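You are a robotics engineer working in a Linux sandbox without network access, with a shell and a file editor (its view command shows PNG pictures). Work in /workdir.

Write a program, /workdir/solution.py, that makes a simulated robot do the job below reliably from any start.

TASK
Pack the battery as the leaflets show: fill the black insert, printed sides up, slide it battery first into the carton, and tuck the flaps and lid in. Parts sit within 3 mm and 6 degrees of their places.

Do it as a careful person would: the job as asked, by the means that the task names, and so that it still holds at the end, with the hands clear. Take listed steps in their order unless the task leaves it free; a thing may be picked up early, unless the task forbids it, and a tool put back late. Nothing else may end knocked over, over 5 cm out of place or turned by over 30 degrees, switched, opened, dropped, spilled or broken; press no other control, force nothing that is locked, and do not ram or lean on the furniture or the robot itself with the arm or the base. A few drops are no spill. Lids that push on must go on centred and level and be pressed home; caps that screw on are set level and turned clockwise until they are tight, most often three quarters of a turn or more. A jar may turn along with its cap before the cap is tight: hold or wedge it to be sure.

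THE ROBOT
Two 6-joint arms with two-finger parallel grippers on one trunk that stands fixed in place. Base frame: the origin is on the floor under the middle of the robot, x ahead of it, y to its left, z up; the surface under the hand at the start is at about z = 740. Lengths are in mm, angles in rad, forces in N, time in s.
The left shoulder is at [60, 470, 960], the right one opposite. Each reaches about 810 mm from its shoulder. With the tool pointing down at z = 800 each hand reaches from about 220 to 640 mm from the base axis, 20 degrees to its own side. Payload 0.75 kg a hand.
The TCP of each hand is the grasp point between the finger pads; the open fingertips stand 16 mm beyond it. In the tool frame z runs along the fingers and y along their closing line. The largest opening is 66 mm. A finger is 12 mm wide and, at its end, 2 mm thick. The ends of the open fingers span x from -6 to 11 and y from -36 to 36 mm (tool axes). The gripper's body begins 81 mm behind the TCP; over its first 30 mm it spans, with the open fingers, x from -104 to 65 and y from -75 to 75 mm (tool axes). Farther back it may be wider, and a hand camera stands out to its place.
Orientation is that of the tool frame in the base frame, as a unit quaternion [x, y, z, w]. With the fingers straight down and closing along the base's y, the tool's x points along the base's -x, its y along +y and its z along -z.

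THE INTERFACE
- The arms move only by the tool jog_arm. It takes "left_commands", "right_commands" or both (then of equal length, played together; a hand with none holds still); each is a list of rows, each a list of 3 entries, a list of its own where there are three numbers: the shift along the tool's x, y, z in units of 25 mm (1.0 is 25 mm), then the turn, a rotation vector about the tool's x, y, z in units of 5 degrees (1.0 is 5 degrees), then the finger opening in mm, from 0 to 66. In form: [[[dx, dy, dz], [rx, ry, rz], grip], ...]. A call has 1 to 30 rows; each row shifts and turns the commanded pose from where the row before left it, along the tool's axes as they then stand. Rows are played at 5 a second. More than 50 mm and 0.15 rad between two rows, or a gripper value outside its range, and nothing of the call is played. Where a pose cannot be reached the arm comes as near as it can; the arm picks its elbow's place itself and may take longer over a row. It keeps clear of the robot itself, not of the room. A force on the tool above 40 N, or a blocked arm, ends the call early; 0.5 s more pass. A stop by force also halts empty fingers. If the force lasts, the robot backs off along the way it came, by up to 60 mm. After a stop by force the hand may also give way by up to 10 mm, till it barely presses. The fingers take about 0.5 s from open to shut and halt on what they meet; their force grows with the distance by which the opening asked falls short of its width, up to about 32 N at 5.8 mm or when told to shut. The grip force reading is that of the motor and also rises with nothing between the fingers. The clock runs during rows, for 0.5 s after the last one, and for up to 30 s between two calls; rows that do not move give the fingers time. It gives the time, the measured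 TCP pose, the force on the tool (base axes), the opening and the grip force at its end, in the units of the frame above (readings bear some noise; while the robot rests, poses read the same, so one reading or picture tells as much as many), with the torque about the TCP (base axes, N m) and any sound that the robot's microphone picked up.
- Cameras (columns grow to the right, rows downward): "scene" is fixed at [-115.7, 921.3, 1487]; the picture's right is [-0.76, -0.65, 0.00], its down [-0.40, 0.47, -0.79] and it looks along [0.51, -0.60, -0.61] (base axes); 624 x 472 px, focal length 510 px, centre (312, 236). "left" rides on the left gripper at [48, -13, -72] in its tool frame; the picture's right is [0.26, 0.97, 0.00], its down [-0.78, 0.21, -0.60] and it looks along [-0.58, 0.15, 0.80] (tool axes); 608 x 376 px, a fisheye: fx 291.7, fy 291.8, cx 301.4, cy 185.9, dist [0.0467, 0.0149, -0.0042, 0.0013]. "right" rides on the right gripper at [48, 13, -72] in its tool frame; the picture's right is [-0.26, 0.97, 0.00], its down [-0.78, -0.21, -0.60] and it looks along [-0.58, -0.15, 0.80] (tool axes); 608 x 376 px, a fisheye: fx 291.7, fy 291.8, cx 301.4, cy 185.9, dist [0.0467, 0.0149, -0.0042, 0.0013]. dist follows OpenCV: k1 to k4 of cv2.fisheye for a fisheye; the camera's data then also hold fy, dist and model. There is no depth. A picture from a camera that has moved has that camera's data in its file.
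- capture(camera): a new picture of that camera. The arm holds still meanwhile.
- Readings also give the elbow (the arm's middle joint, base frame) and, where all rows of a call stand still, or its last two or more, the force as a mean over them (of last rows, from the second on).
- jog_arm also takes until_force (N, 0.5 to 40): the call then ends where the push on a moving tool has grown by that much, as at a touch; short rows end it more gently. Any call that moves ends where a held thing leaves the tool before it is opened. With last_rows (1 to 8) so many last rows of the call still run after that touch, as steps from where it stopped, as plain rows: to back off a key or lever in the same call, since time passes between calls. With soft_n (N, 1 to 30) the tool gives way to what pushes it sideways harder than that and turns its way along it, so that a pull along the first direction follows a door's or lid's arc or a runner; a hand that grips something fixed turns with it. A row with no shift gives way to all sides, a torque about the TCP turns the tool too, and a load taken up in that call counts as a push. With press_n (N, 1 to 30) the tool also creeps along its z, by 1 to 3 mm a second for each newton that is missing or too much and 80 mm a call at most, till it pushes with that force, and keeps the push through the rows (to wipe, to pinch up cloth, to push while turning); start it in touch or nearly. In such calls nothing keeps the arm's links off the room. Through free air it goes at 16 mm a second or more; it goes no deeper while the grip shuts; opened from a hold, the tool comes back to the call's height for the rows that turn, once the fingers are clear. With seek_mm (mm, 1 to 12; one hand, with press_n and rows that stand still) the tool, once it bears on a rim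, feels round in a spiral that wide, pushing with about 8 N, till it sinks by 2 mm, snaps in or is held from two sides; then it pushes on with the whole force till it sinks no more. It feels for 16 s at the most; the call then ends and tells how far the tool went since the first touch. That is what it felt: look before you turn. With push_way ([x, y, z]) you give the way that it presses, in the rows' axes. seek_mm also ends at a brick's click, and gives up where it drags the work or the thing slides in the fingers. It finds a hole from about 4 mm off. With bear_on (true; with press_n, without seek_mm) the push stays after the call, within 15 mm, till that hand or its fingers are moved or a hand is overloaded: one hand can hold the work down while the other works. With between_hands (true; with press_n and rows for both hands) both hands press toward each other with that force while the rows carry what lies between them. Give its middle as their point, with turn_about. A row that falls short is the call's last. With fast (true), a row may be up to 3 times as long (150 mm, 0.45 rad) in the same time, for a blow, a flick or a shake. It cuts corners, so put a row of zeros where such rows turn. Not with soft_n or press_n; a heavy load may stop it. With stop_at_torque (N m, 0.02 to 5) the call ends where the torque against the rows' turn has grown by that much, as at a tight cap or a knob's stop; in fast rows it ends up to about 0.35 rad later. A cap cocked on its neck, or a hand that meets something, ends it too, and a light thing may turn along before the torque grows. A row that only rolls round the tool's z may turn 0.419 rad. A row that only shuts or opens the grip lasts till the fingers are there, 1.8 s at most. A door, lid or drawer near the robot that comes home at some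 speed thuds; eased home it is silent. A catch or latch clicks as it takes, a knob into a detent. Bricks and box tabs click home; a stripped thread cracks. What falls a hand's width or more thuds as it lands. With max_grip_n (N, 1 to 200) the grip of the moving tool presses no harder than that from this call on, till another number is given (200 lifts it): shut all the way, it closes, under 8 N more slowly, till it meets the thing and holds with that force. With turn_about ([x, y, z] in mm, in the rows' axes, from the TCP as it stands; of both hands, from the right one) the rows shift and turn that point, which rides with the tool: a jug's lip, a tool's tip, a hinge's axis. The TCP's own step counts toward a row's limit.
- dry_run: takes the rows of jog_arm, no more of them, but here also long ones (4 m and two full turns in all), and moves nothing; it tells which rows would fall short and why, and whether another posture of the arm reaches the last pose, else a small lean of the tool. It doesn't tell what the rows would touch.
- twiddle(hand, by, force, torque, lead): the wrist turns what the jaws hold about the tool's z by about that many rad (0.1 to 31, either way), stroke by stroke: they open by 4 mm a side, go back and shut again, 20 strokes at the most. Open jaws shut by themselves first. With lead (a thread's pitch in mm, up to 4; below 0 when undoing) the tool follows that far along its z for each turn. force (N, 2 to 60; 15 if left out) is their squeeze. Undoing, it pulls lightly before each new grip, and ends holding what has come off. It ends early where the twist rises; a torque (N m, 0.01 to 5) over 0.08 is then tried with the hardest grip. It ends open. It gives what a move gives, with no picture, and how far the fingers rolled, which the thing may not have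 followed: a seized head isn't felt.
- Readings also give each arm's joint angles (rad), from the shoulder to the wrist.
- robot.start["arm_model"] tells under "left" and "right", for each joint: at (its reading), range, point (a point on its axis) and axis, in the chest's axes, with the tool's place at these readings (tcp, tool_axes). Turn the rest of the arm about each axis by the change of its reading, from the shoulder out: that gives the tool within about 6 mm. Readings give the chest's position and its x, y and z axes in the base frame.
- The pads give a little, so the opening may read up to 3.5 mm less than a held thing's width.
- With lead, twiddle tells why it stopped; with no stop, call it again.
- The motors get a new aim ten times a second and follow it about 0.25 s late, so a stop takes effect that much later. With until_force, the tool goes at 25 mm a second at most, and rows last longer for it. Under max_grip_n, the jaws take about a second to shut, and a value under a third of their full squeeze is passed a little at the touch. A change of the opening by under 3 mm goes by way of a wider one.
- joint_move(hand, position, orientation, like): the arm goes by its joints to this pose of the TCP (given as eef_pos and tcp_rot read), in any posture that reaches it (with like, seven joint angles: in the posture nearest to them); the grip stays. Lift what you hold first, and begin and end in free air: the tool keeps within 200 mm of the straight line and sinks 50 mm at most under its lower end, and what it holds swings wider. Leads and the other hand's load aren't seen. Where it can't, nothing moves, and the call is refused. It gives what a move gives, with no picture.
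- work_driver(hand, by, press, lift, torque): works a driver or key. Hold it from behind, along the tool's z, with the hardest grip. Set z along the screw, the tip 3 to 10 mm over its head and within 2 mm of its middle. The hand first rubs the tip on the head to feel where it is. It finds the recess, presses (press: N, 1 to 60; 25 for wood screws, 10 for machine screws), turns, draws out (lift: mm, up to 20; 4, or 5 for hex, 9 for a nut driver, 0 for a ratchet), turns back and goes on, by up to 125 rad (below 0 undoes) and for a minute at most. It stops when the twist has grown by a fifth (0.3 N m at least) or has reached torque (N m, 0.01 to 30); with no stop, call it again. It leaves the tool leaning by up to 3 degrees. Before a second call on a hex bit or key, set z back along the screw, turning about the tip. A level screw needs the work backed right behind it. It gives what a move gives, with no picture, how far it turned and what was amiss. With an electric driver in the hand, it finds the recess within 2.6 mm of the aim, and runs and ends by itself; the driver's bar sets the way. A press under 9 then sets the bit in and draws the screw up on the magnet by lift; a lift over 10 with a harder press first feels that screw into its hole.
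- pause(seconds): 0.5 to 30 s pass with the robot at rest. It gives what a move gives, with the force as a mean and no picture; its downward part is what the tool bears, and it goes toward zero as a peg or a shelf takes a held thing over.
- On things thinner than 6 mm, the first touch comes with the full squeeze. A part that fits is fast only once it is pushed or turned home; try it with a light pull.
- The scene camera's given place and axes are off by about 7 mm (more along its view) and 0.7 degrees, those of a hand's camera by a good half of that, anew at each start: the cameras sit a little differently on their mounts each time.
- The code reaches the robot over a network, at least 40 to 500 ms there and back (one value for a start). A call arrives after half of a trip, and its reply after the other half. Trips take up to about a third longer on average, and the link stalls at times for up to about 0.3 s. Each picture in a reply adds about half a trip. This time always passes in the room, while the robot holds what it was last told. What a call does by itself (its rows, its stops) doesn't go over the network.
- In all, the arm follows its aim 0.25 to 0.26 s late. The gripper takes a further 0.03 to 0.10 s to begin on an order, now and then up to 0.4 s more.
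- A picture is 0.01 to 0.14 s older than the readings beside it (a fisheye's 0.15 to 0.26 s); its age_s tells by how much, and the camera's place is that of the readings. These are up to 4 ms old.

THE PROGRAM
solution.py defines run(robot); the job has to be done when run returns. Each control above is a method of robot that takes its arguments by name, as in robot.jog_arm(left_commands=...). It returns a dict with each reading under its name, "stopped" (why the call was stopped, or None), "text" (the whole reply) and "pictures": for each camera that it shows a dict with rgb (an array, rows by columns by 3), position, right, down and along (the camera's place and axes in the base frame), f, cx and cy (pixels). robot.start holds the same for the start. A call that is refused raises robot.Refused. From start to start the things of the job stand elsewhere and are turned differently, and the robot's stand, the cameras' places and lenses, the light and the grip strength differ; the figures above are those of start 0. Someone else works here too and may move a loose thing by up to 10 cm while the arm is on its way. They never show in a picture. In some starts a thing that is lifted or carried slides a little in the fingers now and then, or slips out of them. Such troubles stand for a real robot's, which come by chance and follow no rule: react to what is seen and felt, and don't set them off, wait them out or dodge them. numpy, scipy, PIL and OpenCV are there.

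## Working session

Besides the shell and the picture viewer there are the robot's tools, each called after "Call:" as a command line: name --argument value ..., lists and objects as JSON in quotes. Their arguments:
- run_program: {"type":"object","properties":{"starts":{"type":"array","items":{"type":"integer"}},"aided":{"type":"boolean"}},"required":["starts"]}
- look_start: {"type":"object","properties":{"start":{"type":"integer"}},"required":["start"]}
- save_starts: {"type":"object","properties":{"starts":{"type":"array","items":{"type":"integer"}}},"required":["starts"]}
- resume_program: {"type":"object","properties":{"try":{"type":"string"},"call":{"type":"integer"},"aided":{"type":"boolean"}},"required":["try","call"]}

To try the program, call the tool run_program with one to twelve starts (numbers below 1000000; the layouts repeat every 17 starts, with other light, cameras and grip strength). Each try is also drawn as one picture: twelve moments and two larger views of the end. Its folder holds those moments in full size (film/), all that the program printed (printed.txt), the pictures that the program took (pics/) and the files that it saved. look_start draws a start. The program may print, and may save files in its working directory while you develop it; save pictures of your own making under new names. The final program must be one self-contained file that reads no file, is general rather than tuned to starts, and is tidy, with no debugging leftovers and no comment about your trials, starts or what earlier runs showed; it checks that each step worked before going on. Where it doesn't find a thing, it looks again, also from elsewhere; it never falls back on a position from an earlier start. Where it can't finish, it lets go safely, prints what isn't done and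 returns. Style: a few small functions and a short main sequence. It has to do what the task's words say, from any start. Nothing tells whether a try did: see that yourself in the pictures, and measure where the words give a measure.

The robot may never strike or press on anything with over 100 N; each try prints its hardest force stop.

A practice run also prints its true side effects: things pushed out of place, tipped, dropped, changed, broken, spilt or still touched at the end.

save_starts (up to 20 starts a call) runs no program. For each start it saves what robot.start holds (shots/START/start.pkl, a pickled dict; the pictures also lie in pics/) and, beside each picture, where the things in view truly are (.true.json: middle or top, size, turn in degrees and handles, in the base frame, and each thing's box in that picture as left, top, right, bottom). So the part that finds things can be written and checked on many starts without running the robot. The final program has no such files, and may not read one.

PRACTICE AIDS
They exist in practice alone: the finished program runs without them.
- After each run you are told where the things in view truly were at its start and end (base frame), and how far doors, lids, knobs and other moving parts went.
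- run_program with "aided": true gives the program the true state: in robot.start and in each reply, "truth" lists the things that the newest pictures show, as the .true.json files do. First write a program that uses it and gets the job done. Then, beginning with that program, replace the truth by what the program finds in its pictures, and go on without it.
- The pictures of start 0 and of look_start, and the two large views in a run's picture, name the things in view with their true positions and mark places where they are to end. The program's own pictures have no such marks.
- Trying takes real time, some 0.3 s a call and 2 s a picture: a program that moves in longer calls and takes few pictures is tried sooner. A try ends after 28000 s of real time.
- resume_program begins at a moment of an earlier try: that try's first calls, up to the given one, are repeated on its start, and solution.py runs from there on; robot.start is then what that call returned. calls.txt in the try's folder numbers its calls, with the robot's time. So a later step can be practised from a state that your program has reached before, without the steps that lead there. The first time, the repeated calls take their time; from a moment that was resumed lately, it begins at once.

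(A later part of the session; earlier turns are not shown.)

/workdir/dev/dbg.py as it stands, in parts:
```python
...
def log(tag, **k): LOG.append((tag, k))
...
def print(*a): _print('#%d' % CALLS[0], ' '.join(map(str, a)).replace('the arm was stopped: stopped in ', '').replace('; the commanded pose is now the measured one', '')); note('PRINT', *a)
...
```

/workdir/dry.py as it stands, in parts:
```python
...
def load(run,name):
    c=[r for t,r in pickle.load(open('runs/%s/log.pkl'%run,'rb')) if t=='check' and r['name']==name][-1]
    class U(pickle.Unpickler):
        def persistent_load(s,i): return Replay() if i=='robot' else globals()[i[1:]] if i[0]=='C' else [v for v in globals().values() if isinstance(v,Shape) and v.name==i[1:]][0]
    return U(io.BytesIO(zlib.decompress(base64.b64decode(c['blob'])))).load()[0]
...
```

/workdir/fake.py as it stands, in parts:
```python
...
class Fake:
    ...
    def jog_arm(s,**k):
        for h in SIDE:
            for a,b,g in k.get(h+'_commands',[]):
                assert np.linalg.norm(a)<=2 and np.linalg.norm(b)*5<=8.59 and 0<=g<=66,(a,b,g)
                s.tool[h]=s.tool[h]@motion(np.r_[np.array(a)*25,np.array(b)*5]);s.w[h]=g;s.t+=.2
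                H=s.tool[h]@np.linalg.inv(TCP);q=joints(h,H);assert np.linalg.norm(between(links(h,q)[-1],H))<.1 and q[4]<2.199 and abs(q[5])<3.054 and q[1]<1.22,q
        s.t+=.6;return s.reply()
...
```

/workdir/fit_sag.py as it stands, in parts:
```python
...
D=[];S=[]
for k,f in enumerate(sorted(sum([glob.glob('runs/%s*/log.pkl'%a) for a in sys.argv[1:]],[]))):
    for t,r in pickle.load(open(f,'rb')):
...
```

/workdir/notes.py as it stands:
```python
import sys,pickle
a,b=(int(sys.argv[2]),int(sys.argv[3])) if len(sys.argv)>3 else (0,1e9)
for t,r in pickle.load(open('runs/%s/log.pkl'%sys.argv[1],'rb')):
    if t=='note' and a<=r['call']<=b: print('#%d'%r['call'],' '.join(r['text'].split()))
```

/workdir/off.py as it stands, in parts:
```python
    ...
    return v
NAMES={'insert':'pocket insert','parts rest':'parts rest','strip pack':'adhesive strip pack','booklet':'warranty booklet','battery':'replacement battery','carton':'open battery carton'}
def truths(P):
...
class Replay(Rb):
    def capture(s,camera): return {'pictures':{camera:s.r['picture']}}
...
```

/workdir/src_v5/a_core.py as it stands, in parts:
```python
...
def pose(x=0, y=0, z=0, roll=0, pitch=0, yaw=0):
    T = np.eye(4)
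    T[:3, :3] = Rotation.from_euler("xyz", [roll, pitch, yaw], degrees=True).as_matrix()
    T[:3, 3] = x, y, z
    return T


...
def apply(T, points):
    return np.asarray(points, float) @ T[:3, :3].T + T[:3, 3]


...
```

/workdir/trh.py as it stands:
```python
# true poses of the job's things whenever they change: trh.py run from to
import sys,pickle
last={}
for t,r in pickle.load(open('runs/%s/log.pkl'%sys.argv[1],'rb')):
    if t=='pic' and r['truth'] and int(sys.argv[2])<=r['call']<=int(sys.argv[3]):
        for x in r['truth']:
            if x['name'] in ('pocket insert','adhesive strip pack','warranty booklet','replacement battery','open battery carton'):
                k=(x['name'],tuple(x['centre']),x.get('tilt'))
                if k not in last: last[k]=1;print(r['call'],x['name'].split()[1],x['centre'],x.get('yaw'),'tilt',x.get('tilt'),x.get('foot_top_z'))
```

```bash
cd /workdir && cat src/b_arm.py
```

```text
# ---------------------------------------------------------------- moving

class Arm:
    """One arm. Its joints read off by `offsets`, which the pictures correct as the job goes on."""

    def __init__(self, robot, side):
        self.robot, self.side, s = robot, side, SIDE[side]
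        self.offsets = np.zeros(6)
        self.trim = np.zeros((2, 6))
        self.camera = TCP @ pose(48, -12.8 * s, -71.8)
        self.camera[:3, :3] = TCP[:3, :3] @ Rotation.from_matrix(np.transpose(
            [[.2562 * s, .9666, 0], [-.7755, .2056 * s, -.5968], [-.577, .1527 * s, .8024]])).as_matrix()
        self.camera_doubt = np.diag([3, 3, 4, .25, .25, .25]) ** 2
        self.grip, self.travel, self.calibrated = 66, 0, side == "left"
        self.load, self.hold = None, None           # the thing in the hand, and its pose there
        self.read(robot.start)
        self.aim = self.q

    def read(self, reply):
        s = SIDE[self.side]
        angles = np.array(reply[self.side + "_joint angles"])[[0, 1, 3, 4, 5, 6]]
        self.q = angles * [-s, 1, 1, -s, 1, -s] - [0, 0, np.pi / 2, 0, 0, 0]
        self.width = reply[self.side + "_gripper_width"]

    def correct(self, change):
        self.offsets = self.offsets + change

    @property
    def pose(self):
        return links(self.side, self.q + self.offsets)[-1]

    def solve(self, target):
        return joints(self.side, target) - self.offsets

    def slack(self, *targets):
        """How far the joints stay from their ends at these poses; below zero one is out of reach."""
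        q = np.array([self.solve(target) for target in targets])
        return np.minimum(q - LOWEST, HIGHEST - q).min()

    def jump(self, target):
        """Go through free air by the joints; this also sets the robot's aim to a known pose."""
        self.aim = self.solve(target)
        tool = links(self.side, self.aim)[-1] @ TCP
        self.travel += norm(between(self.pose, target)[:3])
        self.read(self.robot.joint_move(hand=self.side, position=tool[:3, 3].tolist(),
                                        orientation=Rotation.from_matrix(tool[:3, :3]).as_quat().tolist()))

    def send(self, aims, **options):
        """Play joint aims as rows, with more rows where a step is too long."""
        tools = [links(self.side, self.aim)[-1] @ TCP]
        for aim in aims:
            size = norm(between(tools[-1], links(self.side, aim)[-1] @ TCP) / [40, 40, 40, 7.5, 7.5, 7.5])
            tools += [links(self.side, q)[-1] @ TCP for q in np.linspace(self.aim, aim, 2 + int(size))[1:]]
            self.aim = aim
        steps = [between(a, b) for a, b in zip(tools, tools[1:])]
        rows = [[(step[:3] / 25).tolist(), (step[3:] / 5).tolist(), self.grip] for step in steps]
        for chunk in np.array_split(np.arange(len(rows)), 1 + (len(rows) - 1) // 30):
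            reply = self.robot.jog_arm(**{self.side + "_commands": [rows[i] for i in chunk]}, **options)
            self.read(reply)
            if reply["stopped"] or "out of reach" in reply["text"]:
                self.aim = self.q + sag_and_friction(self.side, self.q)[0]
                raise Trouble("the arm was stopped: %s" % (reply["stopped"] or "out of reach"))

    def follow(self, path, free=True):
        """Go through joint readings, each joint led by its sag and friction, and end at ease."""
        aims, at, way = [], self.q, np.zeros(6)
        for q in path:
            way = np.where(abs(q - at) > 6e-4, np.sign(q - at), way)
            at = np.where(abs(q - at) > 6e-4, q, at)
            sag, friction = sag_and_friction(self.side, q)
            aims.append(q + sag + self.trim[0] + way * (friction + self.trim[1]))
        self.send(aims + 2 * aims[-1:] + [q + sag + self.trim[0]])
        miss = np.clip(path[-1] - self.q, -.01, .01) * free
        self.trim = np.clip(self.trim + [.2 * miss * abs(way), .04 * miss * way], [[-.005], [-.002]], [[.005], [.002]])

    def move(self, *targets, step=25, free=True):
        """Move the fingertips in straight lines, by about `step` mm a row."""
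        if self.slack(*targets) < -.02:
            raise Trouble("a place is out of the arm's reach")
        path, start = [self.q], self.pose
        for target in targets:
            first, last = path[-1] + self.offsets, joints(self.side, target)
            length = max(norm(between(start, target)[:3]), 220 * abs(last - first).max())
            for share in .5 - .5 * np.cos(np.linspace(0, np.pi, 2 + int(1.4 * length / step))[1:]):
                hand = links(self.side, first + share * (last - first))[-1]
                hand[:3, 3] = start[:3, 3] + share * (target - start)[:3, 3]
                path.append(self.solve(hand).clip(LOWEST, HIGHEST))
            start, self.travel = target, self.travel + length
        self.follow(path[1:], free)

    def settle(self, target, within=.3):
        """Bring the fingertips to a place: to its height with the whole arm, the rest of the way with the wrist."""
        for _ in range(8):
            if (abs(target - self.pose)[:3, 3] < [2, 2, .6]).all() and norm(between(target, self.pose)[3:]) < .8:
                break
            self.follow([self.solve(target)])
        if norm((target - self.pose)[:3, 3]) > 5:
            raise Trouble("the hand has met something")
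        for _ in range(10):
            miss = (target - self.pose)[:2, 3]
            if abs(miss).max() < within:
                break
            sway = (self.pose[:3, :3] @ jacobian(self.side, self.q, self.pose)[:3])[:2, 3:5]
            self.send([self.aim + np.r_[0, 0, 0, np.linalg.solve(sway, .6 * miss), 0]])

    def holds(self):
        """Whether something keeps the fingers from shutting as far as they were told."""
        self.send([self.aim] * 3)
        return self.width > self.grip + 2

    def fingers(self, opening, force=200, rows=3):
        self.grip = float(np.clip(opening, 0, 66))
        self.send([self.aim] * rows, max_grip_n=force)
```

```bash
cd /workdir && python3 notes.py 049_start41 230 300 | cut -c1-200 | head -70; python3 trh.py 049_start41 200 300
```

```text
#243 settle 15 [-0.25 -0.1 0.79] [-0.24 -0.09 -0.34]
#244 fingers (41.3,) w 41.3 [ 0.11 1.12 -0.1 ] F 0.0
#246 fingers (66,) w 66.0 [0. 0. 0.] F 0.0
#247 track l insert True 1.00 116/117 [-0.17 0.45 0.28 0.07 -0.08 0.11]
#247 misfit battery True [-0.53 -0.04 1.49 2.19 -0.59 -0.25] 0.84 78/95
#250 track l carton True 0.96 163/166 [-0.08 1.16 -0.88 0.06 -0.06 -0.19]
#252 track l carton True 0.94 143/147 [ 0.18 0.18 -0.28 -0.06 -0.02 0.11]
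#255 track l insert True 1.00 173/173 [ 0.34 0.32 0.48 0.07 -0.11 -0.04]
#257 track l insert True 1.00 144/144 [-0.84 0.44 0.07 0.05 -0.05 0.17]
#260 settle 2 [-0.16 0.52 -0.51] [-0.13 -0.07 -0.11]
#264 fingers (10.600000000000001, 200) w 16.2 [ 0.44 -0.5 0.05] F 18.3
#264 GRASP left insert level [328.87 60.97 738.94 -0.08 -0.18 -87.41] grip [ 12.3 0. 9.62 0. 5. -90. ] got [12.24 0.64 12.21]
#266 hold insert w 16.2 1.00 90/90 [-0.1 0.07 0.07 0.2 0.11 -0.06] hand [ 12.32 0.63 12.16 0.41 4.98 -90.14]
#273 fingers (15.2,) w 15.3 [-1.03 0.83 -0.11] F 0.1
#276 fingers (66,) w 66.2 [ 0.72 -0.64 1.74] F 0.1
#276 PRINT Trying again: DROP insert at [321. 224. 789.]
#277 track l carton True 1.00 84/84 [-0.26 0.83 0.01 -0.02 0. -0.27]
#277 track l parts rest True 0.87 39/39 [ 0. -0.31 -0. -0. 0. -0.06]
#277 track l insert True 1.00 206/206 [ 0.24 -0.04 -0.63 0.04 -0.01 -0.09]
#277 track l insert True 1.00 206/206 [ 0.01 -0.03 -0.14 0.05 -0.05 0.01]
#277 ADOPT insert True [318.14 237.26 739.35 0.89 -0.61 -89.7 ] -> [318.12 236.69 739.78 0.01 -0. -89.83] level
#278 track l carton True 1.00 84/84 [-0.11 0.08 0.11 -0.02 -0. -0.18]
#278 track l insert True 1.00 206/206 [-0.18 -0.11 -0.19 0.04 -0.04 0.02]
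#278 track l parts rest True 0.87 39/39 [ 0. -0.09 -0. 0. 0. -0.04]
#278 track l battery True 0.85 83/95 [-0.02 -0.07 0.1 -1.07 0.27 0.02]
#278 track l battery True 0.85 83/95 [-0.02 -0.05 -0. -0.76 0.18 0.02]
#278 ADOPT battery True [317.79 276.24 748.27 -0.87 0.92 -90. ] -> [317.73 276.25 748.37 -1.78 1.18 -89.99] astray
#278 track l insert True 1.00 206/206 [-0.03 -0.01 -0.07 0.04 -0.05 0.02]
#278 misfit battery True [ 0.68 -0.21 1.13 -0.21 0.88 -0.22] 0.85 83/95
#279 track l carton True 1.00 84/84 [-0.05 0.03 0.09 -0.02 -0. -0.16]
#279 track l insert True 1.00 206/206 [-0.22 -0.15 -0.23 0.04 -0.03 -0.03]
#279 track l parts rest True 0.87 39/39 [ 0. 0. -0. 0. 0. -0.01]
#279 track l booklet True 1.00 164/164 [ 0.27 -0.13 -0.03 0.04 0. -0.27]
#279 track l booklet True 1.00 164/164 [ 0. -0. -0.01 0.04 0. 0.01]
#279 ADOPT booklet True [318.14 187.54 748.03 1.98 1.05 -89.82] -> [318.01 187.26 746.93 0. -0. -90.1 ] level
#279 track l insert True 1.00 206/206 [-0.04 -0.03 -0.09 0.04 -0.04 -0.01]
#279 misfit booklet False [-0.73 -0.14 1. 1.84 0.95 -0.03] 1.00 164/164
#279 PRINT Trying again: the booklet is out of reach
#279 PRINT Trying again: the booklet is out of reach
#279 PRINT Trying again: the booklet is out of reach
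#279 PRINT Trying again: the booklet is out of reach
#279 PRINT Trying again: the booklet is out of reach
#279 PRINT Trying again: the booklet is out of reach
#279 PRINT Trying again: the booklet is out of reach
#279 PRINT Trying again: the booklet is out of reach
#279 PRINT Trying again: the booklet is out of reach
#279 PRINT Trying again: the booklet is out of reach
#279 PRINT Trying again: the booklet is out of reach
#279 PRINT Trying again: the booklet is out of reach
#279 PRINT Trying again: the booklet is out of reach
#279 PRINT Trying again: the booklet is out of reach
#279 PRINT Trying again: the booklet is out of reach
#279 PRINT Trying again: the booklet is out of reach
#279 PRINT Trying again: the booklet is out of reach
#279 PRINT Trying again: the booklet is out of reach
#279 PRINT Not done: load carton (the booklet is out of reach)
200 insert [331.0, 60.0, 747.0] -88.0 tilt 0 [740.0, 754.0]
200 battery [362.0, 129.0, 756.0] -88.0 tilt 0 [753.0, 758.0]
200 booklet [332.0, 10.0, 750.0] -87.0 tilt 2 [747.0, 753.0]
200 strip [314.0, 10.0, 745.0] -88.0 tilt 0 [744.0, 746.0]
200 strip [356.0, 14.0, 748.0] -89.0 tilt 2 [747.0, 750.0]
200 battery [320.0, 490.0, 780.0] 180.0 tilt 0 [770.0, 790.0]
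212 battery [362.0, 128.0, 766.0] -88.0 tilt 0 [764.0, 769.0]
214 battery [327.0, 84.0, 775.0] -88.0 tilt 1 [772.0, 779.0]
216 battery [330.0, 100.0, 757.0] -88.0 tilt 1 [754.0, 760.0]
247 battery [329.0, 101.0, 749.0] -88.0 tilt 0 [747.0, 752.0]
247 strip [314.0, 9.0, 745.0] -88.0 tilt 0 [744.0, 746.0]
266 insert [331.0, 60.0, 754.0] -88.0 tilt 0 [747.0, 761.0]
266 battery [329.0, 99.0, 757.0] -88.0 tilt 0 [754.0, 759.0]
266 booklet [333.0, 11.0, 757.0] -88.0 tilt 2 [754.0, 760.0]
266 strip [315.0, 10.0, 752.0] -88.0 tilt 0 [751.0, 753.0]
266 strip [356.0, 15.0, 755.0] -88.0 tilt 0 [754.0, 756.0]
277 insert [321.0, 236.0, 747.0] -90.0 tilt 0 [740.0, 754.0]
277 battery [321.0, 275.0, 749.0] -90.0 tilt 0 [747.0, 752.0]
277 booklet [321.0, 187.0, 750.0] -90.0 tilt 2 [747.0, 753.0]
277 strip [302.0, 187.0, 745.0] -90.0 tilt 0 [744.0, 746.0]
277 strip [344.0, 191.0, 748.0] -91.0 tilt 2 [747.0, 750.0]
```

```bash
cd /workdir && for s in 34 35 39 40; do echo == $s; grep -v '^checkpoint' runs/049_start$s/printed.txt | cut -c1-120 | uniq -f1 -c | head -40; done
```

```text
== 34
      1 #39 Trying again: DROP insert at [329. 103. 809.]
      1 #70 Trying again: DROP booklet at [447. 106. 781.]
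      8 #80 Trying again: the booklet is not where it was
      1 #201 Trying again: the booklet is not held
      1 #271 Trying again: DROP strip pack at [363.  34. 780.]
      1 #281 Trying again: the strip pack was hemmed in
      1 #344 Trying again: DROP strip pack at [382. 154. 780.]
      1 #364 Trying again: the hand has met something
      1 #442 Trying again: DROP battery at [398. 263. 781.]
      4 #453 Trying again: the battery was hemmed in
      1 #514 Trying again: row 4 (left hand): the held thing left the tool
      1 #534 Trying again: row 2 (left hand): the held thing left the tool
      1 #554 Trying again: the battery is not held
      1 #565 Not done: load carton (the battery was hemmed in)
== 35
      1 #54 Trying again: DROP strip pack at [427. -31. 782.]
      1 #99 Trying again: the strip pack is not where it was
     21 #138 Trying again: the strip pack is out of reach
      1 #141 Not done: load carton (the strip pack is out of reach)
== 39
      1 #37 Trying again: DROP strip pack at [485. 118. 778.]
      1 #78 Trying again: the strip pack does not lie in its pocket
      1 #85 Trying again: the strip pack is not where it was
     20 #116 Trying again: the strip pack was not found
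      1 #716 Not done: load carton (the strip pack was not found)
== 40
      1 #40 Trying again: DROP insert at [279. 113. 789.]
      1 #63 Trying again: DROP strip pack at [439.  15. 782.]
      1 #124 Trying again: DROP strip pack at [309.  59. 780.]
      1 #189 Trying again: DROP booklet at [365. -32. 780.]
     15 #220 Trying again: the booklet was not found
      1 #686 Trying again: the booklet is not where it was
      3 #716 Trying again: the booklet was not found
      1 #803 Not done: load carton (the booklet was not found)
```

```bash
cd /workdir && python3 notes.py 049_start41 0 205 | grep -E 'PRINT|misfit|GRASP|ADOPT|hold' | cut -c1-200; python3 trh.py 049_start41 0 205
```

```text
#23 PRINT Trying again: the insert is not where it was
#37 ADOPT insert True [ 284.3 298.58 738.11 0.64 0.19 -110.56] -> [ 284.73 298.76 739.76 0.01 0.03 -110.5 ] level
#48 GRASP left insert level [ 284.82 298.74 739.49 -0. 0.05 -110.53] grip [12.3 0. 10.03 0. 10. 90. ] got [12.31 0.08 9.7 ]
#50 hold insert w 16.3 0.72 58/78 [ 0.15 0.28 0.21 -0.45 0.23 0.04] hand [12.13 -0.29 9.53 -0.17 9.47 89.62]
#52 hold insert w 16.3 1.00 89/90 [-0.2 0.21 0.21 0.5 0.07 -0.15] hand [12.32 -0.38 9.34 -0.24 9.97 89.76]
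#65 GRASP left strip pack level [481.24 56.26 760.91 -0. -0. -87.52] grip [ 0. 0. -0.97 0. 10. 180. ] got [ 0.41 -0.01 -1.63]
#67 hold strip pack w 25.4 1.00 118/119 [ 0.12 0.04 0.22 0.16 0.16 -0.09] hand [ 0.3 -0.05 -1.84 0.37 10.11 -179.98]
#69 hold strip pack w 25.4 1.00 120/120 [ 0.07 -0.03 -0.25 0.08 -1.21 0.18] hand [ 0.2 -0.03 -1.6 0.45 8.9 179.86]
#71 hold strip pack w 25.4 0.95 116/120 [-0.05 -0.01 -0.15 0.12 0.07 -0.01] hand [ 0.25 -0.02 -1.45 0.57 8.97 179.89]
#86 misfit strip pack True [-0.25 0.74 -0.34 0.35 0.39 -0.12] 1.00 146/146
#94 GRASP left strip pack level [420.48 53.42 760.71 -0. -0. -87.69] grip [ 0. 0. -0.97 0. 10. 180. ] got [-1.12 0. -2.25]
#96 hold strip pack w 25.4 1.00 117/118 [-0.78 0.07 -0.21 -0.06 0.38 -0.17] hand [ -0.32 -0.07 -2.04 -0.16 10.33 -179.88]
#98 hold strip pack w 25.4 1.00 122/122 [-0.03 -0.07 -0.67 0.13 -0.78 0.05] hand [ -0.31 -0. -1.37 -0.03 9.55 -179.91]
#100 hold strip pack w 25.4 1.00 122/122 [ 0.01 0. 0.03 -0.02 -0.07 0.02] hand [ -0.32 -0. -1.4 -0.06 9.48 -179.94]
#113 misfit strip pack True [-0.02 -1.23 -0.27 -0.47 0.34 -0.07] 1.00 146/146
#137 GRASP right booklet level [454.98 -35.01 760.55 -0.04 -0.03 -87.61] grip [ 0. 0. -0.17 0. 10. -90. ] got [ 0. -0.91 -1.95]
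#139 hold booklet w 55.1 0.89 132/144 [-0.17 -0.73 -0.45 -0.52 0.08 -0.09] hand [ 0.18 -0.17 -1.5 0.1 10.24 -89.91]
#147 PRINT Trying again: DROP booklet at [348. 8. 783.]
#153 ADOPT booklet True [347.43 7.85 751.9 0.03 -0.46 -87.27] -> [347.43 7.85 751.95 0.01 -0.55 -87.28] astray
#153 misfit booklet False [ 3.84 2.49 5.64 -1.71 1.06 0.08] 0.59 109/164
#170 GRASP left booklet astray [347.83 7.64 753.03 0.08 -0.23 -87.34] grip [ 0. 0. 0.55 0. 10. 90. ] got [-0.01 -0.61 2.24]
#172 hold booklet w 55.3 0.97 141/145 [-0.07 -0.29 0.91 0.04 -0.16 0.18] hand [ 0.06 -0.32 1.32 -0.02 10.01 89.79]
#174 hold booklet w 55.3 0.97 141/145 [ 0. -0.03 0.06 0.04 0.02 0.01] hand [ 0.06 -0.29 1.27 -0.05 10.05 89.78]
#180 PRINT Trying again: the arm was stopped: stopped in row 5 (left hand): the held thing left the tool; the commanded pose is now the measured one
#181 ADOPT booklet True [331.05 10.6 746.7 2.15 0.39 -87.06] -> [331.16 10.63 746.79 0.01 0. -87.03] level
#181 misfit booklet True [0.37 0. 0.26 2.15 0.53 0.33] 1.00 164/164
#189 GRASP left battery level [446.98 155.87 760.68 -0.01 -0.01 -87.34] grip [ 0. 0. 0.33 0. 10. 0. ] got [ 0.83 -0. -1.57]
#191 hold battery w 36.4 0.84 76/95 [-0.01 -0.05 -0.43 0.01 -0.69 -0.15] hand [ 0.83 0.05 -1.15 -0.01 10.56 0.02]
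#199 PRINT Trying again: DROP battery at [361. 129. 779.]
#200 ADOPT battery True [359.98 129.87 753.51 -0.97 -1.29 -87.7 ] -> [360.08 129.75 752.83 -0. -0. -87.56] level
#200 misfit battery False [ 6.05 -2.07 3.01 -1.39 -3.13 0.03] 0.28 27/95
3 insert [237.0, 213.0, 747.0] -111.0 tilt 0 [740.0, 754.0]
3 battery [449.0, 154.0, 762.0] -88.0 tilt 0 [760.0, 765.0]
3 booklet [457.0, -35.0, 761.0] -88.0 tilt 0 [760.0, 763.0]
3 strip [423.0, 53.0, 761.0] -88.0 tilt 0 [760.0, 762.0]
3 strip [483.0, 56.0, 761.0] -88.0 tilt 0 [760.0, 762.0]
3 battery [320.0, 490.0, 780.0] 180.0 tilt 0 [770.0, 790.0]
20 insert [287.0, 298.0, 747.0] -111.0 tilt 0 [740.0, 754.0]
50 insert [288.0, 298.0, 756.0] -111.0 tilt 0 [749.0, 763.0]
52 insert [332.0, 60.0, 757.0] -88.0 tilt 1 [749.0, 764.0]
57 insert [331.0, 61.0, 747.0] -88.0 tilt 0 [740.0, 754.0]
67 strip [482.0, 54.0, 771.0] -87.0 tilt 0 [770.0, 772.0]
69 strip [350.0, -8.0, 780.0] -88.0 tilt 0 [779.0, 781.0]
71 strip [351.0, 11.0, 759.0] -88.0 tilt 1 [757.0, 760.0]
86 insert [333.0, 61.0, 747.0] -87.0 tilt 0 [740.0, 754.0]
86 strip [354.0, 12.0, 745.0] -87.0 tilt 0 [744.0, 746.0]
96 strip [423.0, 54.0, 771.0] -88.0 tilt 1 [769.0, 772.0]
98 strip [319.0, -8.0, 778.0] -87.0 tilt 1 [777.0, 780.0]
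100 strip [316.0, 11.0, 758.0] -88.0 tilt 2 [757.0, 760.0]
113 insert [331.0, 60.0, 747.0] -88.0 tilt 0 [740.0, 754.0]
113 strip [314.0, 10.0, 745.0] -88.0 tilt 0 [744.0, 746.0]
113 strip [356.0, 14.0, 748.0] -89.0 tilt 0 [747.0, 749.0]
139 booklet [456.0, -35.0, 770.0] -88.0 tilt 0 [768.0, 772.0]
148 booklet [349.0, 7.0, 755.0] -88.0 tilt 0 [753.0, 757.0]
172 booklet [349.0, 8.0, 765.0] -87.0 tilt 0 [764.0, 767.0]
174 booklet [314.0, 8.0, 782.0] -88.0 tilt 0 [780.0, 783.0]
181 booklet [332.0, 10.0, 750.0] -87.0 tilt 2 [747.0, 753.0]
181 strip [356.0, 14.0, 748.0] -89.0 tilt 2 [747.0, 750.0]
191 battery [448.0, 154.0, 769.0] -87.0 tilt 0 [767.0, 771.0]
200 battery [362.0, 129.0, 756.0] -88.0 tilt 0 [753.0, 758.0]
```

```bash
cd /workdir && python3 notes.py 049_start41 70 113 | cut -c1-200; python3 sf.py 049_41:100 049_41:113 1.0; cat sf.py
```

```text
#71 hold strip pack w 25.4 0.95 116/120 [-0.05 -0.01 -0.15 0.12 0.07 -0.01] hand [ 0.25 -0.02 -1.45 0.57 8.97 179.89]
#71 track l insert True 1.00 133/133 [-0.84 -0.44 0.07 0.05 -0.02 0.09]
#82 settle 10 [-0.29 -0.34 -0.1 ] [0.44 0.32 0.63]
#83 fingers (30.4,) w 30.5 [-0.7 -0.39 0.99] F 0.0
#85 fingers (66,) w 66.0 [ 0.8 0.09 -0.02] F 0.0
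#86 track l insert True 1.00 227/227 [ 1.23 2.56 0.22 0.14 -0.19 0.33]
#86 misfit strip pack True [-0.25 0.74 -0.34 0.35 0.39 -0.12] 1.00 146/146
#88 track l strip pack True 1.00 146/146 [ 0.05 0.68 0.84 0.05 -0.05 0.12]
#90 track l strip pack True 1.00 146/146 [ 0.05 0.44 0.42 0.03 -0.01 0.07]
#92 settle 1 [-0.33 0.15 -0.48] [0. 0.04 0.08]
#94 fingers (20, 10) w 25.4 [ 0.78 0.22 -0.04] F 9.0
#94 GRASP left strip pack level [420.48 53.42 760.71 -0. -0. -87.69] grip [ 0. 0. -0.97 0. 10. 180. ] got [-1.12 0. -2.25]
#96 hold strip pack w 25.4 1.00 117/118 [-0.78 0.07 -0.21 -0.06 0.38 -0.17] hand [ -0.32 -0.07 -2.04 -0.16 10.33 -179.88]
#98 hold strip pack w 25.4 1.00 122/122 [-0.03 -0.07 -0.67 0.13 -0.78 0.05] hand [ -0.31 -0. -1.37 -0.03 9.55 -179.91]
#98 track l insert True 0.95 136/140 [ 0.14 -0.63 -0.34 0.01 0.01 -0.21]
#100 hold strip pack w 25.4 1.00 122/122 [ 0.01 0. 0.03 -0.02 -0.07 0.02] hand [ -0.32 -0. -1.4 -0.06 9.48 -179.94]
#100 track l insert True 0.99 122/124 [-1.37 0.46 -0.29 0. 0.21 0.16]
#109 settle 8 [0.2 0.2 0.08] [-0.21 -0.01 -0.13]
#110 fingers (30.4,) w 30.3 [-0.42 0.17 0.01] F 0.0
#112 fingers (66,) w 65.9 [-0.79 -0.28 0.05] F 0.2
#113 track l insert True 1.00 212/212 [ 1.27 -3.57 -0.09 0.04 -0.1 -0.22]
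#113 misfit strip pack True [-0.02 -1.23 -0.27 -0.47 0.34 -0.07] 1.00 146/146
# sf.py run:call ... : pictures with the last fit of each shape
from off import *
import sys
SH={s.name:s for s in (INSERT,REST,STRIP,BOOKLET,BATTERY,CARTON)};ims=[];s=1
for a in sys.argv[1:]:
    if ':' not in a: s=float(a);continue
    run,n=a.split(':');run=run.replace('_','_start');n=int(n);L=pickle.load(open('runs/%s/log.pkl'%run,'rb'))
    r=[r for t,r in L if t=='pic' and r['call']<=n][-1];n=r['call']
    arm=Arm(Rb,r['side']);arm.camera=r['camera'];v=View(arm,r['picture'])
    for h in finger_hulls(r['width']): v.hide(inv(arm.camera),h)
    im=cv2.resize((255*(r['picture']['rgb']/255.)**.7).astype(np.uint8),None,fx=s,fy=s,interpolation=cv2.INTER_CUBIC)
    for f in {f['shape']:f for t,f in L if t=='fit' and f['call']==n}.values(): draw(v,f['T'],SH[f['shape']].edges,im,s)
    cv2.putText(im,'%s #%d'%(run,n),(3,14),0,.5,(255,255,0));ims.append(im)
save(tile(ims,max(1,int(2/s+.3))))
```

```bash
cd /workdir && cat > sj.py <<'E'
# history of the contents' true places in the insert's frame (only changes), with prints
import sys,glob,pickle
from off import *
for d in sorted(sum([glob.glob('runs/%s*'%a) for a in sys.argv[1:]],[])):
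    last={};out=[]
    try: L=pickle.load(open(d+'/log.pkl','rb'))
    except Exception: continue
    for t,r in L:
        if t=='note' and 'PRINT' in r['text'] and last: out.append('[#%d %s]'%(r['call'],r['text'][20:45]))
        if t=='pic' and r['truth']:
            ins=[x for x in r['truth'] if x['name']=='pocket insert']
            if not ins or ins[0]['tilt']>1: continue
            i=ins[0];P=inv(pose(*i['centre'][:2],i['centre'][2]-7,yaw=i['yaw']))
            for x in r['truth']:
                if x['name'] in ('adhesive strip pack',):
                    p=apply(P,x['centre'])
                    if abs(p[1])<40 and 20<p[0]<80 and p[2]<10:
                        k='+-'[int(p[1]<0)];s='in' if p[2]<5.6 and x['tilt']<1.5 else 'UP'
                        if last.get(k)!=s: last[k]=s;out.append('#%d %s%s'%(r['call'],k,s)+(str(p.round().astype(int).tolist()) if s=='UP' else ''))
    if any('UP' in o for o in out): print(d[5:].replace('_start','_'),' '.join(out)[:600])
E
python3 sj.py 04
```

```text
046_17 #61 +in #88 -in #160 -UP[49, -18, 6] #162 -in #164 -UP[49, -17, 6] #178 -in [#221 the lid is not tucked in] [#231  packed.]
046_18 #95 +in [#120 the strip pack does not l] #179 -in [#212 the booklet does not lie ] [#284 the insert is not held] [#337 the arm was stopped: stop] #378 -UP[51, -18, 6] #380 -in #382 -UP[51, -18, 6] #384 -in [#445 the lid is not tucked in] [#455  packed.]
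046_19 #79 +in #109 -in [#144 the booklet does not lie ] #199 -UP[51, -16, 6] #199 +UP[50, 19, 6] #202 -in #202 +in #206 -UP[50, -16, 6] #206 +UP[50, 19, 6] #220 -in #220 +in [#262 the lid is not tucked in] [#274 the lid is not tucked in] [#286 the lid is not tucked in] [#296  packed.]
046_22 #43 +in #73 -in #157 -UP[50, -19, 6] #157 +UP[51, 18, 6] #159 -in #171 +in [#215  packed.]
046_23 #67 +in #93 -in [#214 the insert catches in the] #265 -UP[49, -17, 6] #265 +UP[50, 18, 6] [#288 the insert catches in the] #289 -in #289 +in [#372 the insert catches in the] #424 -UP[51, -17, 6] #424 +UP[51, 18, 6] #428 -in #445 +in [#452 the insert catches in the] #501 -UP[50, -18, 6] [#530 the arm was stopped: stop] [#539 the booklet is out of rea] [#539 the booklet is out of rea] [#539 the booklet is out of rea] [#539 the booklet is out of rea] [#539  carton (the booklet is o]
046_24 #85 +in #110 -in [#148 the booklet does not lie ] [#178 the arm was stopped: stop] #242 +UP[50, 18, 6] #244 -UP[50, -18, 6] #271 -in #271 +in [#302  packed.]
046_26 #80 +in #113 -in #214 -UP[50, -17, 6] #214 +UP[50, 18, 6] #218 -in #218 +in [#272  packed.]
046_29 #78 +in #97 -in #180 -UP[50, -16, 6] #180 +UP[50, 19, 6] #183 -in #183 +in [#240  packed.]
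047_20 #65 +in #105 -in #207 -UP[51, -18, 6] #207 +UP[52, 17, 6] #211 +in #224 -in [#271  packed.]
047_23 #78 +in #114 -in #223 -UP[50, -17, 6] #225 +UP[50, 18, 6] #236 -in #236 +in [#284  packed.]
047_25 #74 +in #111 -in #215 -UP[50, -17, 6] #215 +UP[51, 19, 6] #219 -in #219 +in #221 -UP[51, -18, 6] #223 -in [#276  packed.]
047_27 #39 +in #70 -in #181 +UP[50, 17, 6] #194 +in [#240  packed.]
047_28 #99 +in #124 -in #213 -UP[50, -19, 6] #217 -in #221 -UP[50, -17, 6] #221 +UP[51, 18, 6] #233 -in #233 +in [#285  packed.]
047_30 #72 +in #99 -in #188 -UP[50, -17, 6] #188 +UP[51, 18, 6] #195 -in #195 +in [#203 the arm was stopped: stop] #226 -UP[51, -18, 6] #226 +UP[51, 18, 6] #239 -in #239 +in [#259  packed.]
047_31 #98 +in #126 -in #220 +UP[50, 16, 6] #222 -UP[50, -17, 6] #233 -in #233 +in [#278  packed.]
047_32 #101 +UP[52, 18, 7] [#104 the strip pack does not l] [#117 the strip pack is out of ] [#128 the strip pack was hemmed] #129 +in #156 -in #258 -UP[50, -19, 6] #258 +UP[51, 16, 6] #275 -in #275 +in [#315  packed.]
047_33 #47 +in #68 -in #160 -UP[50, -18, 6] #160 +UP[49, 17, 6] #165 -in #165 +in #167 -UP[50, -18, 6] #167 +UP[50, 17, 6] #179 -in #179 +in [#222  packed.]
049_36 #115 +in #149 -in [#213 DROP battery at [437.  91] [#268 DROP insert at [340.  80.] #321 -UP[50, -18, 6] #321 +UP[51, 17, 6] #323 -in #323 +in [#386  packed.]
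049_37 #113 +in [#133 DROP strip pack at [272. ] [#161 the insert is not held] #198 -in [#219 DROP booklet at [ 433. -1] [#289 DROP battery at [327.  27] [#367 DROP insert at [303.  17.] #442 -UP[51, -16, 6] #442 +UP[50, 17, 6] #444 -in #444 +in [#503  packed.]
049_38 #111 +in #139 -in [#165 DROP booklet at [419.  50] [#217 DROP battery at [333. 272] [#290 DROP insert at [335. 200.] #343 -UP[50, -18, 6] #343 +UP[50, 17, 6] #345 -in #345 +in [#400  packed.]
049_39 #75 +UP[53, 17, 7] [#78 the strip pack does not l] [#85 the strip pack is not whe] [#116 the strip pack was not fo] [#146 the strip pack was not fo] [#176 the strip pack was not fo] [#206 the strip pack was not fo] [#236 the strip pack was not fo] [#266 the strip pack was not fo] [#296 the strip pack was not fo] [#326 the strip pack was not fo] [#356 the strip pack was not fo] [#386 the strip pack was not fo] [#416 the strip pack was not fo] [#446 the strip pack was not fo] [#476 the strip pack was not fo] [#506 the strip pack was not fo] [#536 the strip pack was not fo] [#566 the strip pack w
049_40 #93 +in [#124 DROP strip pack at [309. ] #156 -in [#189 DROP booklet at [365. -32] [#220 the booklet was not found] [#249 the booklet was not found] [#278 the booklet was not found] [#307 the booklet was not found] [#336 the booklet was not found] [#365 the booklet was not found] [#394 the booklet was not found] [#423 the booklet was not found] [#452 the booklet was not found] [#481 the booklet was not found] [#510 the booklet was not found] [#539 the booklet was not found] [#568 the booklet was not found] [#597 the booklet was not found] [#626 the booklet was not found] #675 -UP[51, -18, 6] #
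049_41 #86 +in #113 -in #113 +UP[47, 23, 8] [#147 DROP booklet at [348.   8] [#180 the arm was stopped: stop] [#199 DROP battery at [361. 129] [#276 DROP insert at [321. 224.] [#279 the booklet is out of rea] [#279 the booklet is out of rea] [#279 the booklet is out of rea] [#279 the booklet is out of rea] [#279 the booklet is out of rea] [#279 the booklet is out of rea] [#279 the booklet is out of rea] [#279 the booklet is out of rea] [#279 the booklet is out of rea] [#279 the booklet is out of rea] [#279 the booklet is out of rea] [#279 the booklet is out of rea] [#279 the booklet is out of rea] [#
```

```bash
cd /workdir && sed -i "s/p\[2\]<5.6 and x\['tilt'\]<1.5/p[2]<6.7 and x['tilt']<2.5/" sj.py && python3 sj.py 03 04 | cut -c1-260
```

```text
031_14 #58 +in #82 -in [#96 the insert is not where i] [#124 the insert is not where i] [#215 the insert is not where i] [#235 d in row 7 (left hand): t] [#235 the arm was stopped: stop] [#260 the hand has met somethin] #265 +UP[46, 19, 7] [#270 the insert is 
031_3 #60 +UP[49, 21, 7] [#77 the hand has met somethin] [#92 the hand has met somethin] [#107 the hand has met somethin] [#122 the hand has met somethin]
032_11 #78 +in [#81 the strip pack does not l] [#112 the strip pack was not fo] [#141 the strip pack was not fo] #142 +UP[50, 19, 7] #144 +in [#171 the strip pack was not fo] [#200 the strip pack was not fo] [#229 the strip pack was not fo] [#258 the strip pac
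032_8 #64 +in #94 -in [#192 the arm was stopped: stop] #193 -UP[45, -17, 7] [#222 the insert is not held] [#256 the arm was stopped: stop] [#291 the insert is not held] [#316 the arm was stopped: stop] #317 -in [#473  packed.]
035_8 #193 -UP[45, -17, 7] #193 +UP[46, 18, 7]
036_11 #74 +in #104 -UP[52, -17, 7] #131 -in [#232  packed.]
036_13 #104 +in #131 -in #131 +UP[50, 21, 7] [#280  packed.]
036_14 #62 +in #87 -in [#174 the arm was stopped: stop] #193 -UP[51, -18, 7] [#213 the carton is not where i] [#223 the carton is not where i] [#233 the carton is not where i] [#243  flaps (the carton is not]
036_3 #83 +in [#106 the arm was stopped: stop] #107 -UP[50, -14, 7] #129 -in [#134 the strip pack is not hel] [#183 the arm was stopped: stop] [#199 the battery is not held] [#226 the battery is not held] [#244 the battery is not held] [#262 the battery is not
047_32 #101 +UP[52, 18, 7] [#104 the strip pack does not l] [#117 the strip pack is out of ] [#128 the strip pack was hemmed] #129 +in #156 -in [#315  packed.]
049_39 #75 +UP[53, 17, 7] [#78 the strip pack does not l] [#85 the strip pack is not whe] [#116 the strip pack was not fo] [#146 the strip pack was not fo] [#176 the strip pack was not fo] [#206 the strip pack was not fo] [#236 the strip pack was not fo] [#266
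049_41 #86 +in #113 -in #113 +UP[47, 23, 8] [#147 DROP booklet at [348.   8] [#180 the arm was stopped: stop] [#199 DROP battery at [361. 129] [#276 DROP insert at [321. 224.] [#279 the booklet is out of rea] [#279 the booklet is out of rea] [#279 the booklet 
```

View /workdir/v/a.png

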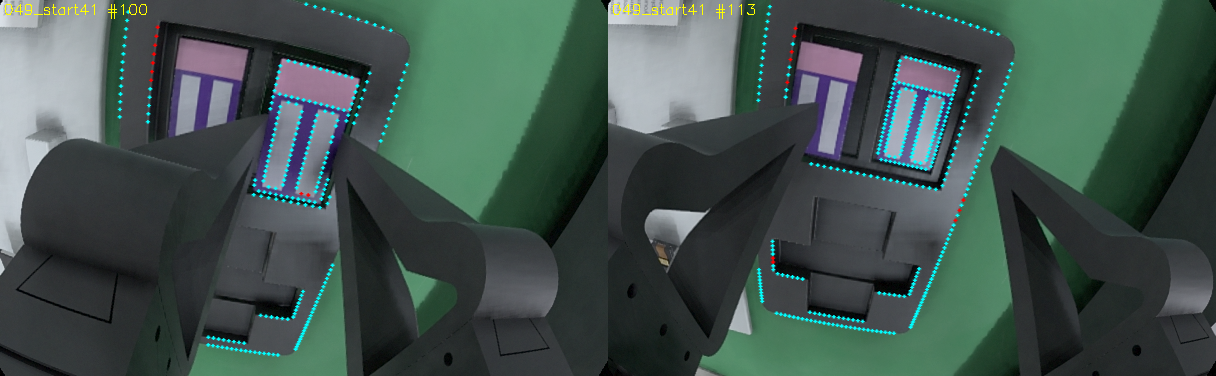

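```bash
cd /workdir && cat > ip.py <<'E'
# insert shift seen after each release into a pocket
import sys,glob,pickle,re
import numpy as np
for d in sorted(sum([glob.glob('runs/%s*'%a) for a in sys.argv[1:]],[])):
    N=[r for t,r in pickle.load(open(d+'/log.pkl','rb')) if t=='note'];out=[]
    for i,r in enumerate(N):
        if r['text'].startswith('misfit') and N[i-2]['text'].startswith('fingers (66'):
            tw=re.findall(r'\[(.*?)\]',N[i-1]['text']); 
            if not tw: continue
            tw=np.array(tw[0].split(),float)
            h=[x for x in N[:i] if x['text'].startswith('hold')][-1]; hand=np.array(re.findall(r'\[(.*?)\]',h['text'])[-1].split(),float)
            out.append('%s %4.1f,%4.1f (p%d y%d)'%(r['text'].split()[1][:3],tw[0],tw[1],round(hand[4]),round(hand[5])))
    print(d[5:].replace('_start','_'),' | '.join(out))
E
python3 ip.py 047 049
```

```text
047_20 str  0.9, 2.4 (p20 y-180) | str  0.7,-3.7 (p11 y0) | boo -0.3,-0.6 (p0 y-90) | bat  0.5, 0.6 (p11 y0)
047_21 str  0.1,-0.0 (p10 y-180) | str  0.1,-0.2 (p10 y0) | boo  0.7, 0.3 (p10 y-90) | bat  0.4, 0.2 (p10 y0)
047_23 str  0.0,-0.4 (p10 y-180) | str -0.2,-0.5 (p9 y-180) | boo -0.1,-0.4 (p0 y-90) | bat  0.5,-0.2 (p10 y0)
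047_25 str -0.3, 0.3 (p9 y180) | str -0.2,-0.8 (p10 y-180) | boo -0.7, 0.5 (p10 y-90) | bat  0.7,-0.0 (p11 y0)
047_27 str -0.5,-0.3 (p10 y180) | str  0.3,-0.3 (p11 y0) | boo  0.1,-0.1 (p10 y-90) | bat  0.1, 0.1 (p11 y0)
047_28 str  0.6, 0.3 (p35 y-90) | str  0.2, 0.7 (p19 y180) | boo  0.6,-0.2 (p33 y-90) | bat  0.1,-1.5 (p10 y-180)
047_30 str  1.3, 2.6 (p9 y180) | str -0.4,-2.7 (p10 y180) | boo  0.6,-0.2 (p0 y-90) | bat  0.9,-0.0 (p11 y0)
047_31 str  0.7, 3.3 (p10 y-180) | str -0.4,-1.7 (p11 y0) | boo  0.6,-0.1 (p23 y-90) | bat -0.5, 0.2 (p10 y0)
047_32 str -0.7, 0.1 (p28 y-90) | str  0.7,-2.7 (p9 y-180) | boo -0.6,-0.7 (p34 y-91) | bat -0.2,-0.1 (p9 y180)
047_33 str  0.2, 0.0 (p10 y180) | str -1.8, 0.1 (p10 y0) | boo -1.1, 0.1 (p0 y-90) | bat  0.4, 0.9 (p11 y0)
049_34 str  0.9,-0.1 (p9 y-90) | str -0.5,-2.2 (p11 y-179) | boo -0.1, 0.0 (p10 y-90)
049_35 str -0.1, 0.6 (p10 y-180)
049_36 str  0.4, 0.5 (p28 y0) | str  0.6,-0.0 (p11 y0) | boo  0.2,-0.1 (p10 y-90) | bat -0.1,-0.6 (p11 y0)
049_37 str  0.2, 0.2 (p20 y-180) | str  0.9, 0.0 (p11 y0) | boo  0.2, 0.3 (p0 y90) | bat  0.7,-0.0 (p1 y180)
049_38 str -0.1, 0.1 (p10 y-180) | str  0.3,-0.5 (p10 y0) | boo  0.5,-0.1 (p10 y-90) | bat -0.2,-0.3 (p10 y179)
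049_39 str -2.6,-0.7 (p-1 y180)
049_40 str -0.3,-0.9 (p-20 y90) | str  0.5, 0.7 (p21 y0)
049_41 str  1.2, 2.6 (p9 y180) | str  1.3,-3.6 (p9 y-180) | bat -0.2, 0.5 (p9 y-180)
```

```bash
cd /workdir && sed -n '108,114p' runs/049_start41/calls.txt | cut -c1-250; cat > solution.py <<'E'
def show(robot, tag, r):
    T = robot.capture(camera='left')['truth']
    print(tag, r.get('left_gripper_width'), r.get('left_eef_pos'), *[(t['name'][:8], t['centre'], t['yaw']) for t in T if t['name'] in ('pocket insert', 'adhesive strip pack')])
def run(robot):
    show(robot, 'start', robot.start)
    r = robot.jog_arm(left_commands=[[[0,0,0],[0,0,0],30.4]]*3, max_grip_n=200); show(robot, 'open', r)
    r = robot.jog_arm(left_commands=[[[0,0,0],[0,0,0],30.4]]*3); show(robot, 'still', r)
    r = robot.jog_arm(left_commands=[[[0,0,-.2],[0,0,0],30.4]]*5); show(robot, 'up', r)
E
```

```text
108 195.7 s jog_arm
109 196.5 s jog_arm
110 197.9 s jog_arm
111 200.1 s jog_arm
112 201.5 s jog_arm
113 201.6 s capture
114 206.1 s jog_arm
```

Call:
resume_program --try "049_start41" --call 109 --aided true

```text
start 41: the program ran to its end; ended at 201 s after 7 calls; force stops 0; side effects: none; picture: runs/050_start41/film.png
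truly, at the start (base frame, mm): pocket insert middle [237.0, 213.0, 747.0], turned -111.0 degrees; replacement battery middle [449.0, 154.0, 762.0], turned -88.0 degrees; warranty booklet middle [457.0, -35.0, 761.0], turned -88.0 degrees; adhesive strip pack middle [423.0, 53.0, 761.0], turned -88.0 degrees; adhesive strip pack middle [483.0, 56.0, 761.0], turned -88.0 degrees; open battery carton middle [320.0, 490.0, 780.0], turned 180.0 degrees; dust flap middle [376.0, 382.0, 781.0], turned to 105.0 degrees (shut 0.0, open 150.0); tuck tongue middle [320.0, 366.0, 768.0], turned to 80.0 degrees (shut -20.0, open 90.0); carton lid middle [320.0, 381.0, 769.0], turned to 100.0 degrees (shut 0.0, open 175.0); dust flap middle [264.0, 382.0, 781.0], turned to 105.0 degrees (shut 0.0, open 150.0); leaflet middle [549.0, 523.0, 873.0], turned -97.0 degrees; parts rest middle [452.0, 65.0, 750.0], turned -88.0 degrees; leaflet middle [656.0, 64.0, 873.0], turned -86.0 degrees; white cell nest middle [475.0, -288.0, 746.0], turned -90.0 degrees; blue cell nest middle [475.0, -373.0, 746.0], turned -90.0 degrees; slim sample battery middle [625.0, -297.0, 762.0], turned 0.0 degrees
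truly, at the end (base frame, mm): pocket insert middle [332.0, 60.0, 747.0], turned -88.0 degrees; replacement battery middle [449.0, 154.0, 762.0], turned -88.0 degrees; warranty booklet middle [457.0, -35.0, 761.0], turned -88.0 degrees; adhesive strip pack middle [316.0, 10.0, 745.0], turned -88.0 degrees; adhesive strip pack middle [352.0, 11.0, 745.0], turned -88.0 degrees; open battery carton middle [320.0, 490.0, 780.0], turned 180.0 degrees; parts rest middle [452.0, 65.0, 750.0], turned -88.0 degrees; yellow cell nest middle [475.0, -458.0, 746.0], turned -90.0 degrees; blue cell nest middle [475.0, -373.0, 746.0], turned -90.0 degrees; white cell nest middle [475.0, -288.0, 746.0], turned -90.0 degrees; leaflet middle [656.0, 64.0, 873.0], turned -86.0 degrees; tuck tongue middle [320.0, 366.0, 768.0], turned to 80.0 degrees (shut -20.0, open 90.0); carton lid middle [320.0, 381.0, 769.0], turned to 100.0 degrees (shut 0.0, open 175.0); dust flap middle [376.0, 382.0, 781.0], turned to 105.0 degrees (shut 0.0, open 150.0); long sample battery middle [625.0, -453.0, 762.0], turned 0.0 degrees; short sample battery middle [625.0, -375.0, 762.0], turned 0.0 degrees
truly, parts that move: dust flap turns from 0 (shut) to 150 (open) degrees: 105 at the start, 105 to 105 on the way, 105 at the end; tuck tongue turns from -20 (shut) to 90 (open) degrees: 80 at the start, 80 to 80 on the way, 80 at the end; carton lid turns from 0 (shut) to 175 (open) degrees: 100 at the start, 100 to 100 on the way, 100 at the end; dust flap turns from 0 (shut) to 150 (open) degrees: 105 at the start, 105 to 105 on the way, 105 at the end; dust flap turns from 0 (shut) to 150 (open) degrees: 105 at the start, 105 to 105 on the way, 105 at the end
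start 25.4 [317.3, 14.8, 764.3] ('pocket i', [333.0, 61.0, 747.0], -87.0) ('adhesive', [319.0, 11.0, 751.0], -88.0) ('adhesive', [354.0, 12.0, 745.0], -87.0)
open 30.5 [316.8, 15.0, 764.4] ('pocket i', [332.0, 60.0, 747.0], -88.0) ('adhesive', [316.0, 10.0, 745.0], -88.0) ('adhesive', [352.0, 11.0, 745.0], -88.0)
still 30.5 [316.9, 15.1, 764.4] ('pocket i', [332.0, 60.0, 747.0], -88.0) ('adhesive', [316.0, 10.0, 745.0], -88.0) ('adhesive', [352.0, 11.0, 745.0], -88.0)
up 30.5 [315.7, 17.7, 783.0] ('pocket i', [332.0, 60.0, 747.0], -88.0) ('adhesive', [316.0, 10.0, 745.0], -88.0) ('adhesive', [352.0, 11.0, 745.0], -88.0)
```

```bash
cd /workdir && cat > solution.py <<'E'
def show(robot, tag, r):
    T = robot.capture(camera='left')['truth']
    print(tag, r.get('left_gripper_width'), r.get('left_eef_pos'), *[(t['name'][:8], t['centre'], t['yaw']) for t in T if t['name'] in ('pocket insert', 'adhesive strip pack')])
def run(robot):
    show(robot, 'start', robot.start)
    for w in (26.5, 29.6, 32.7, 35.8):
        r = robot.jog_arm(left_commands=[[[0,0,0],[0,0,0],w]]*3); show(robot, 'open', r)
E
```

```text
(no output)
```

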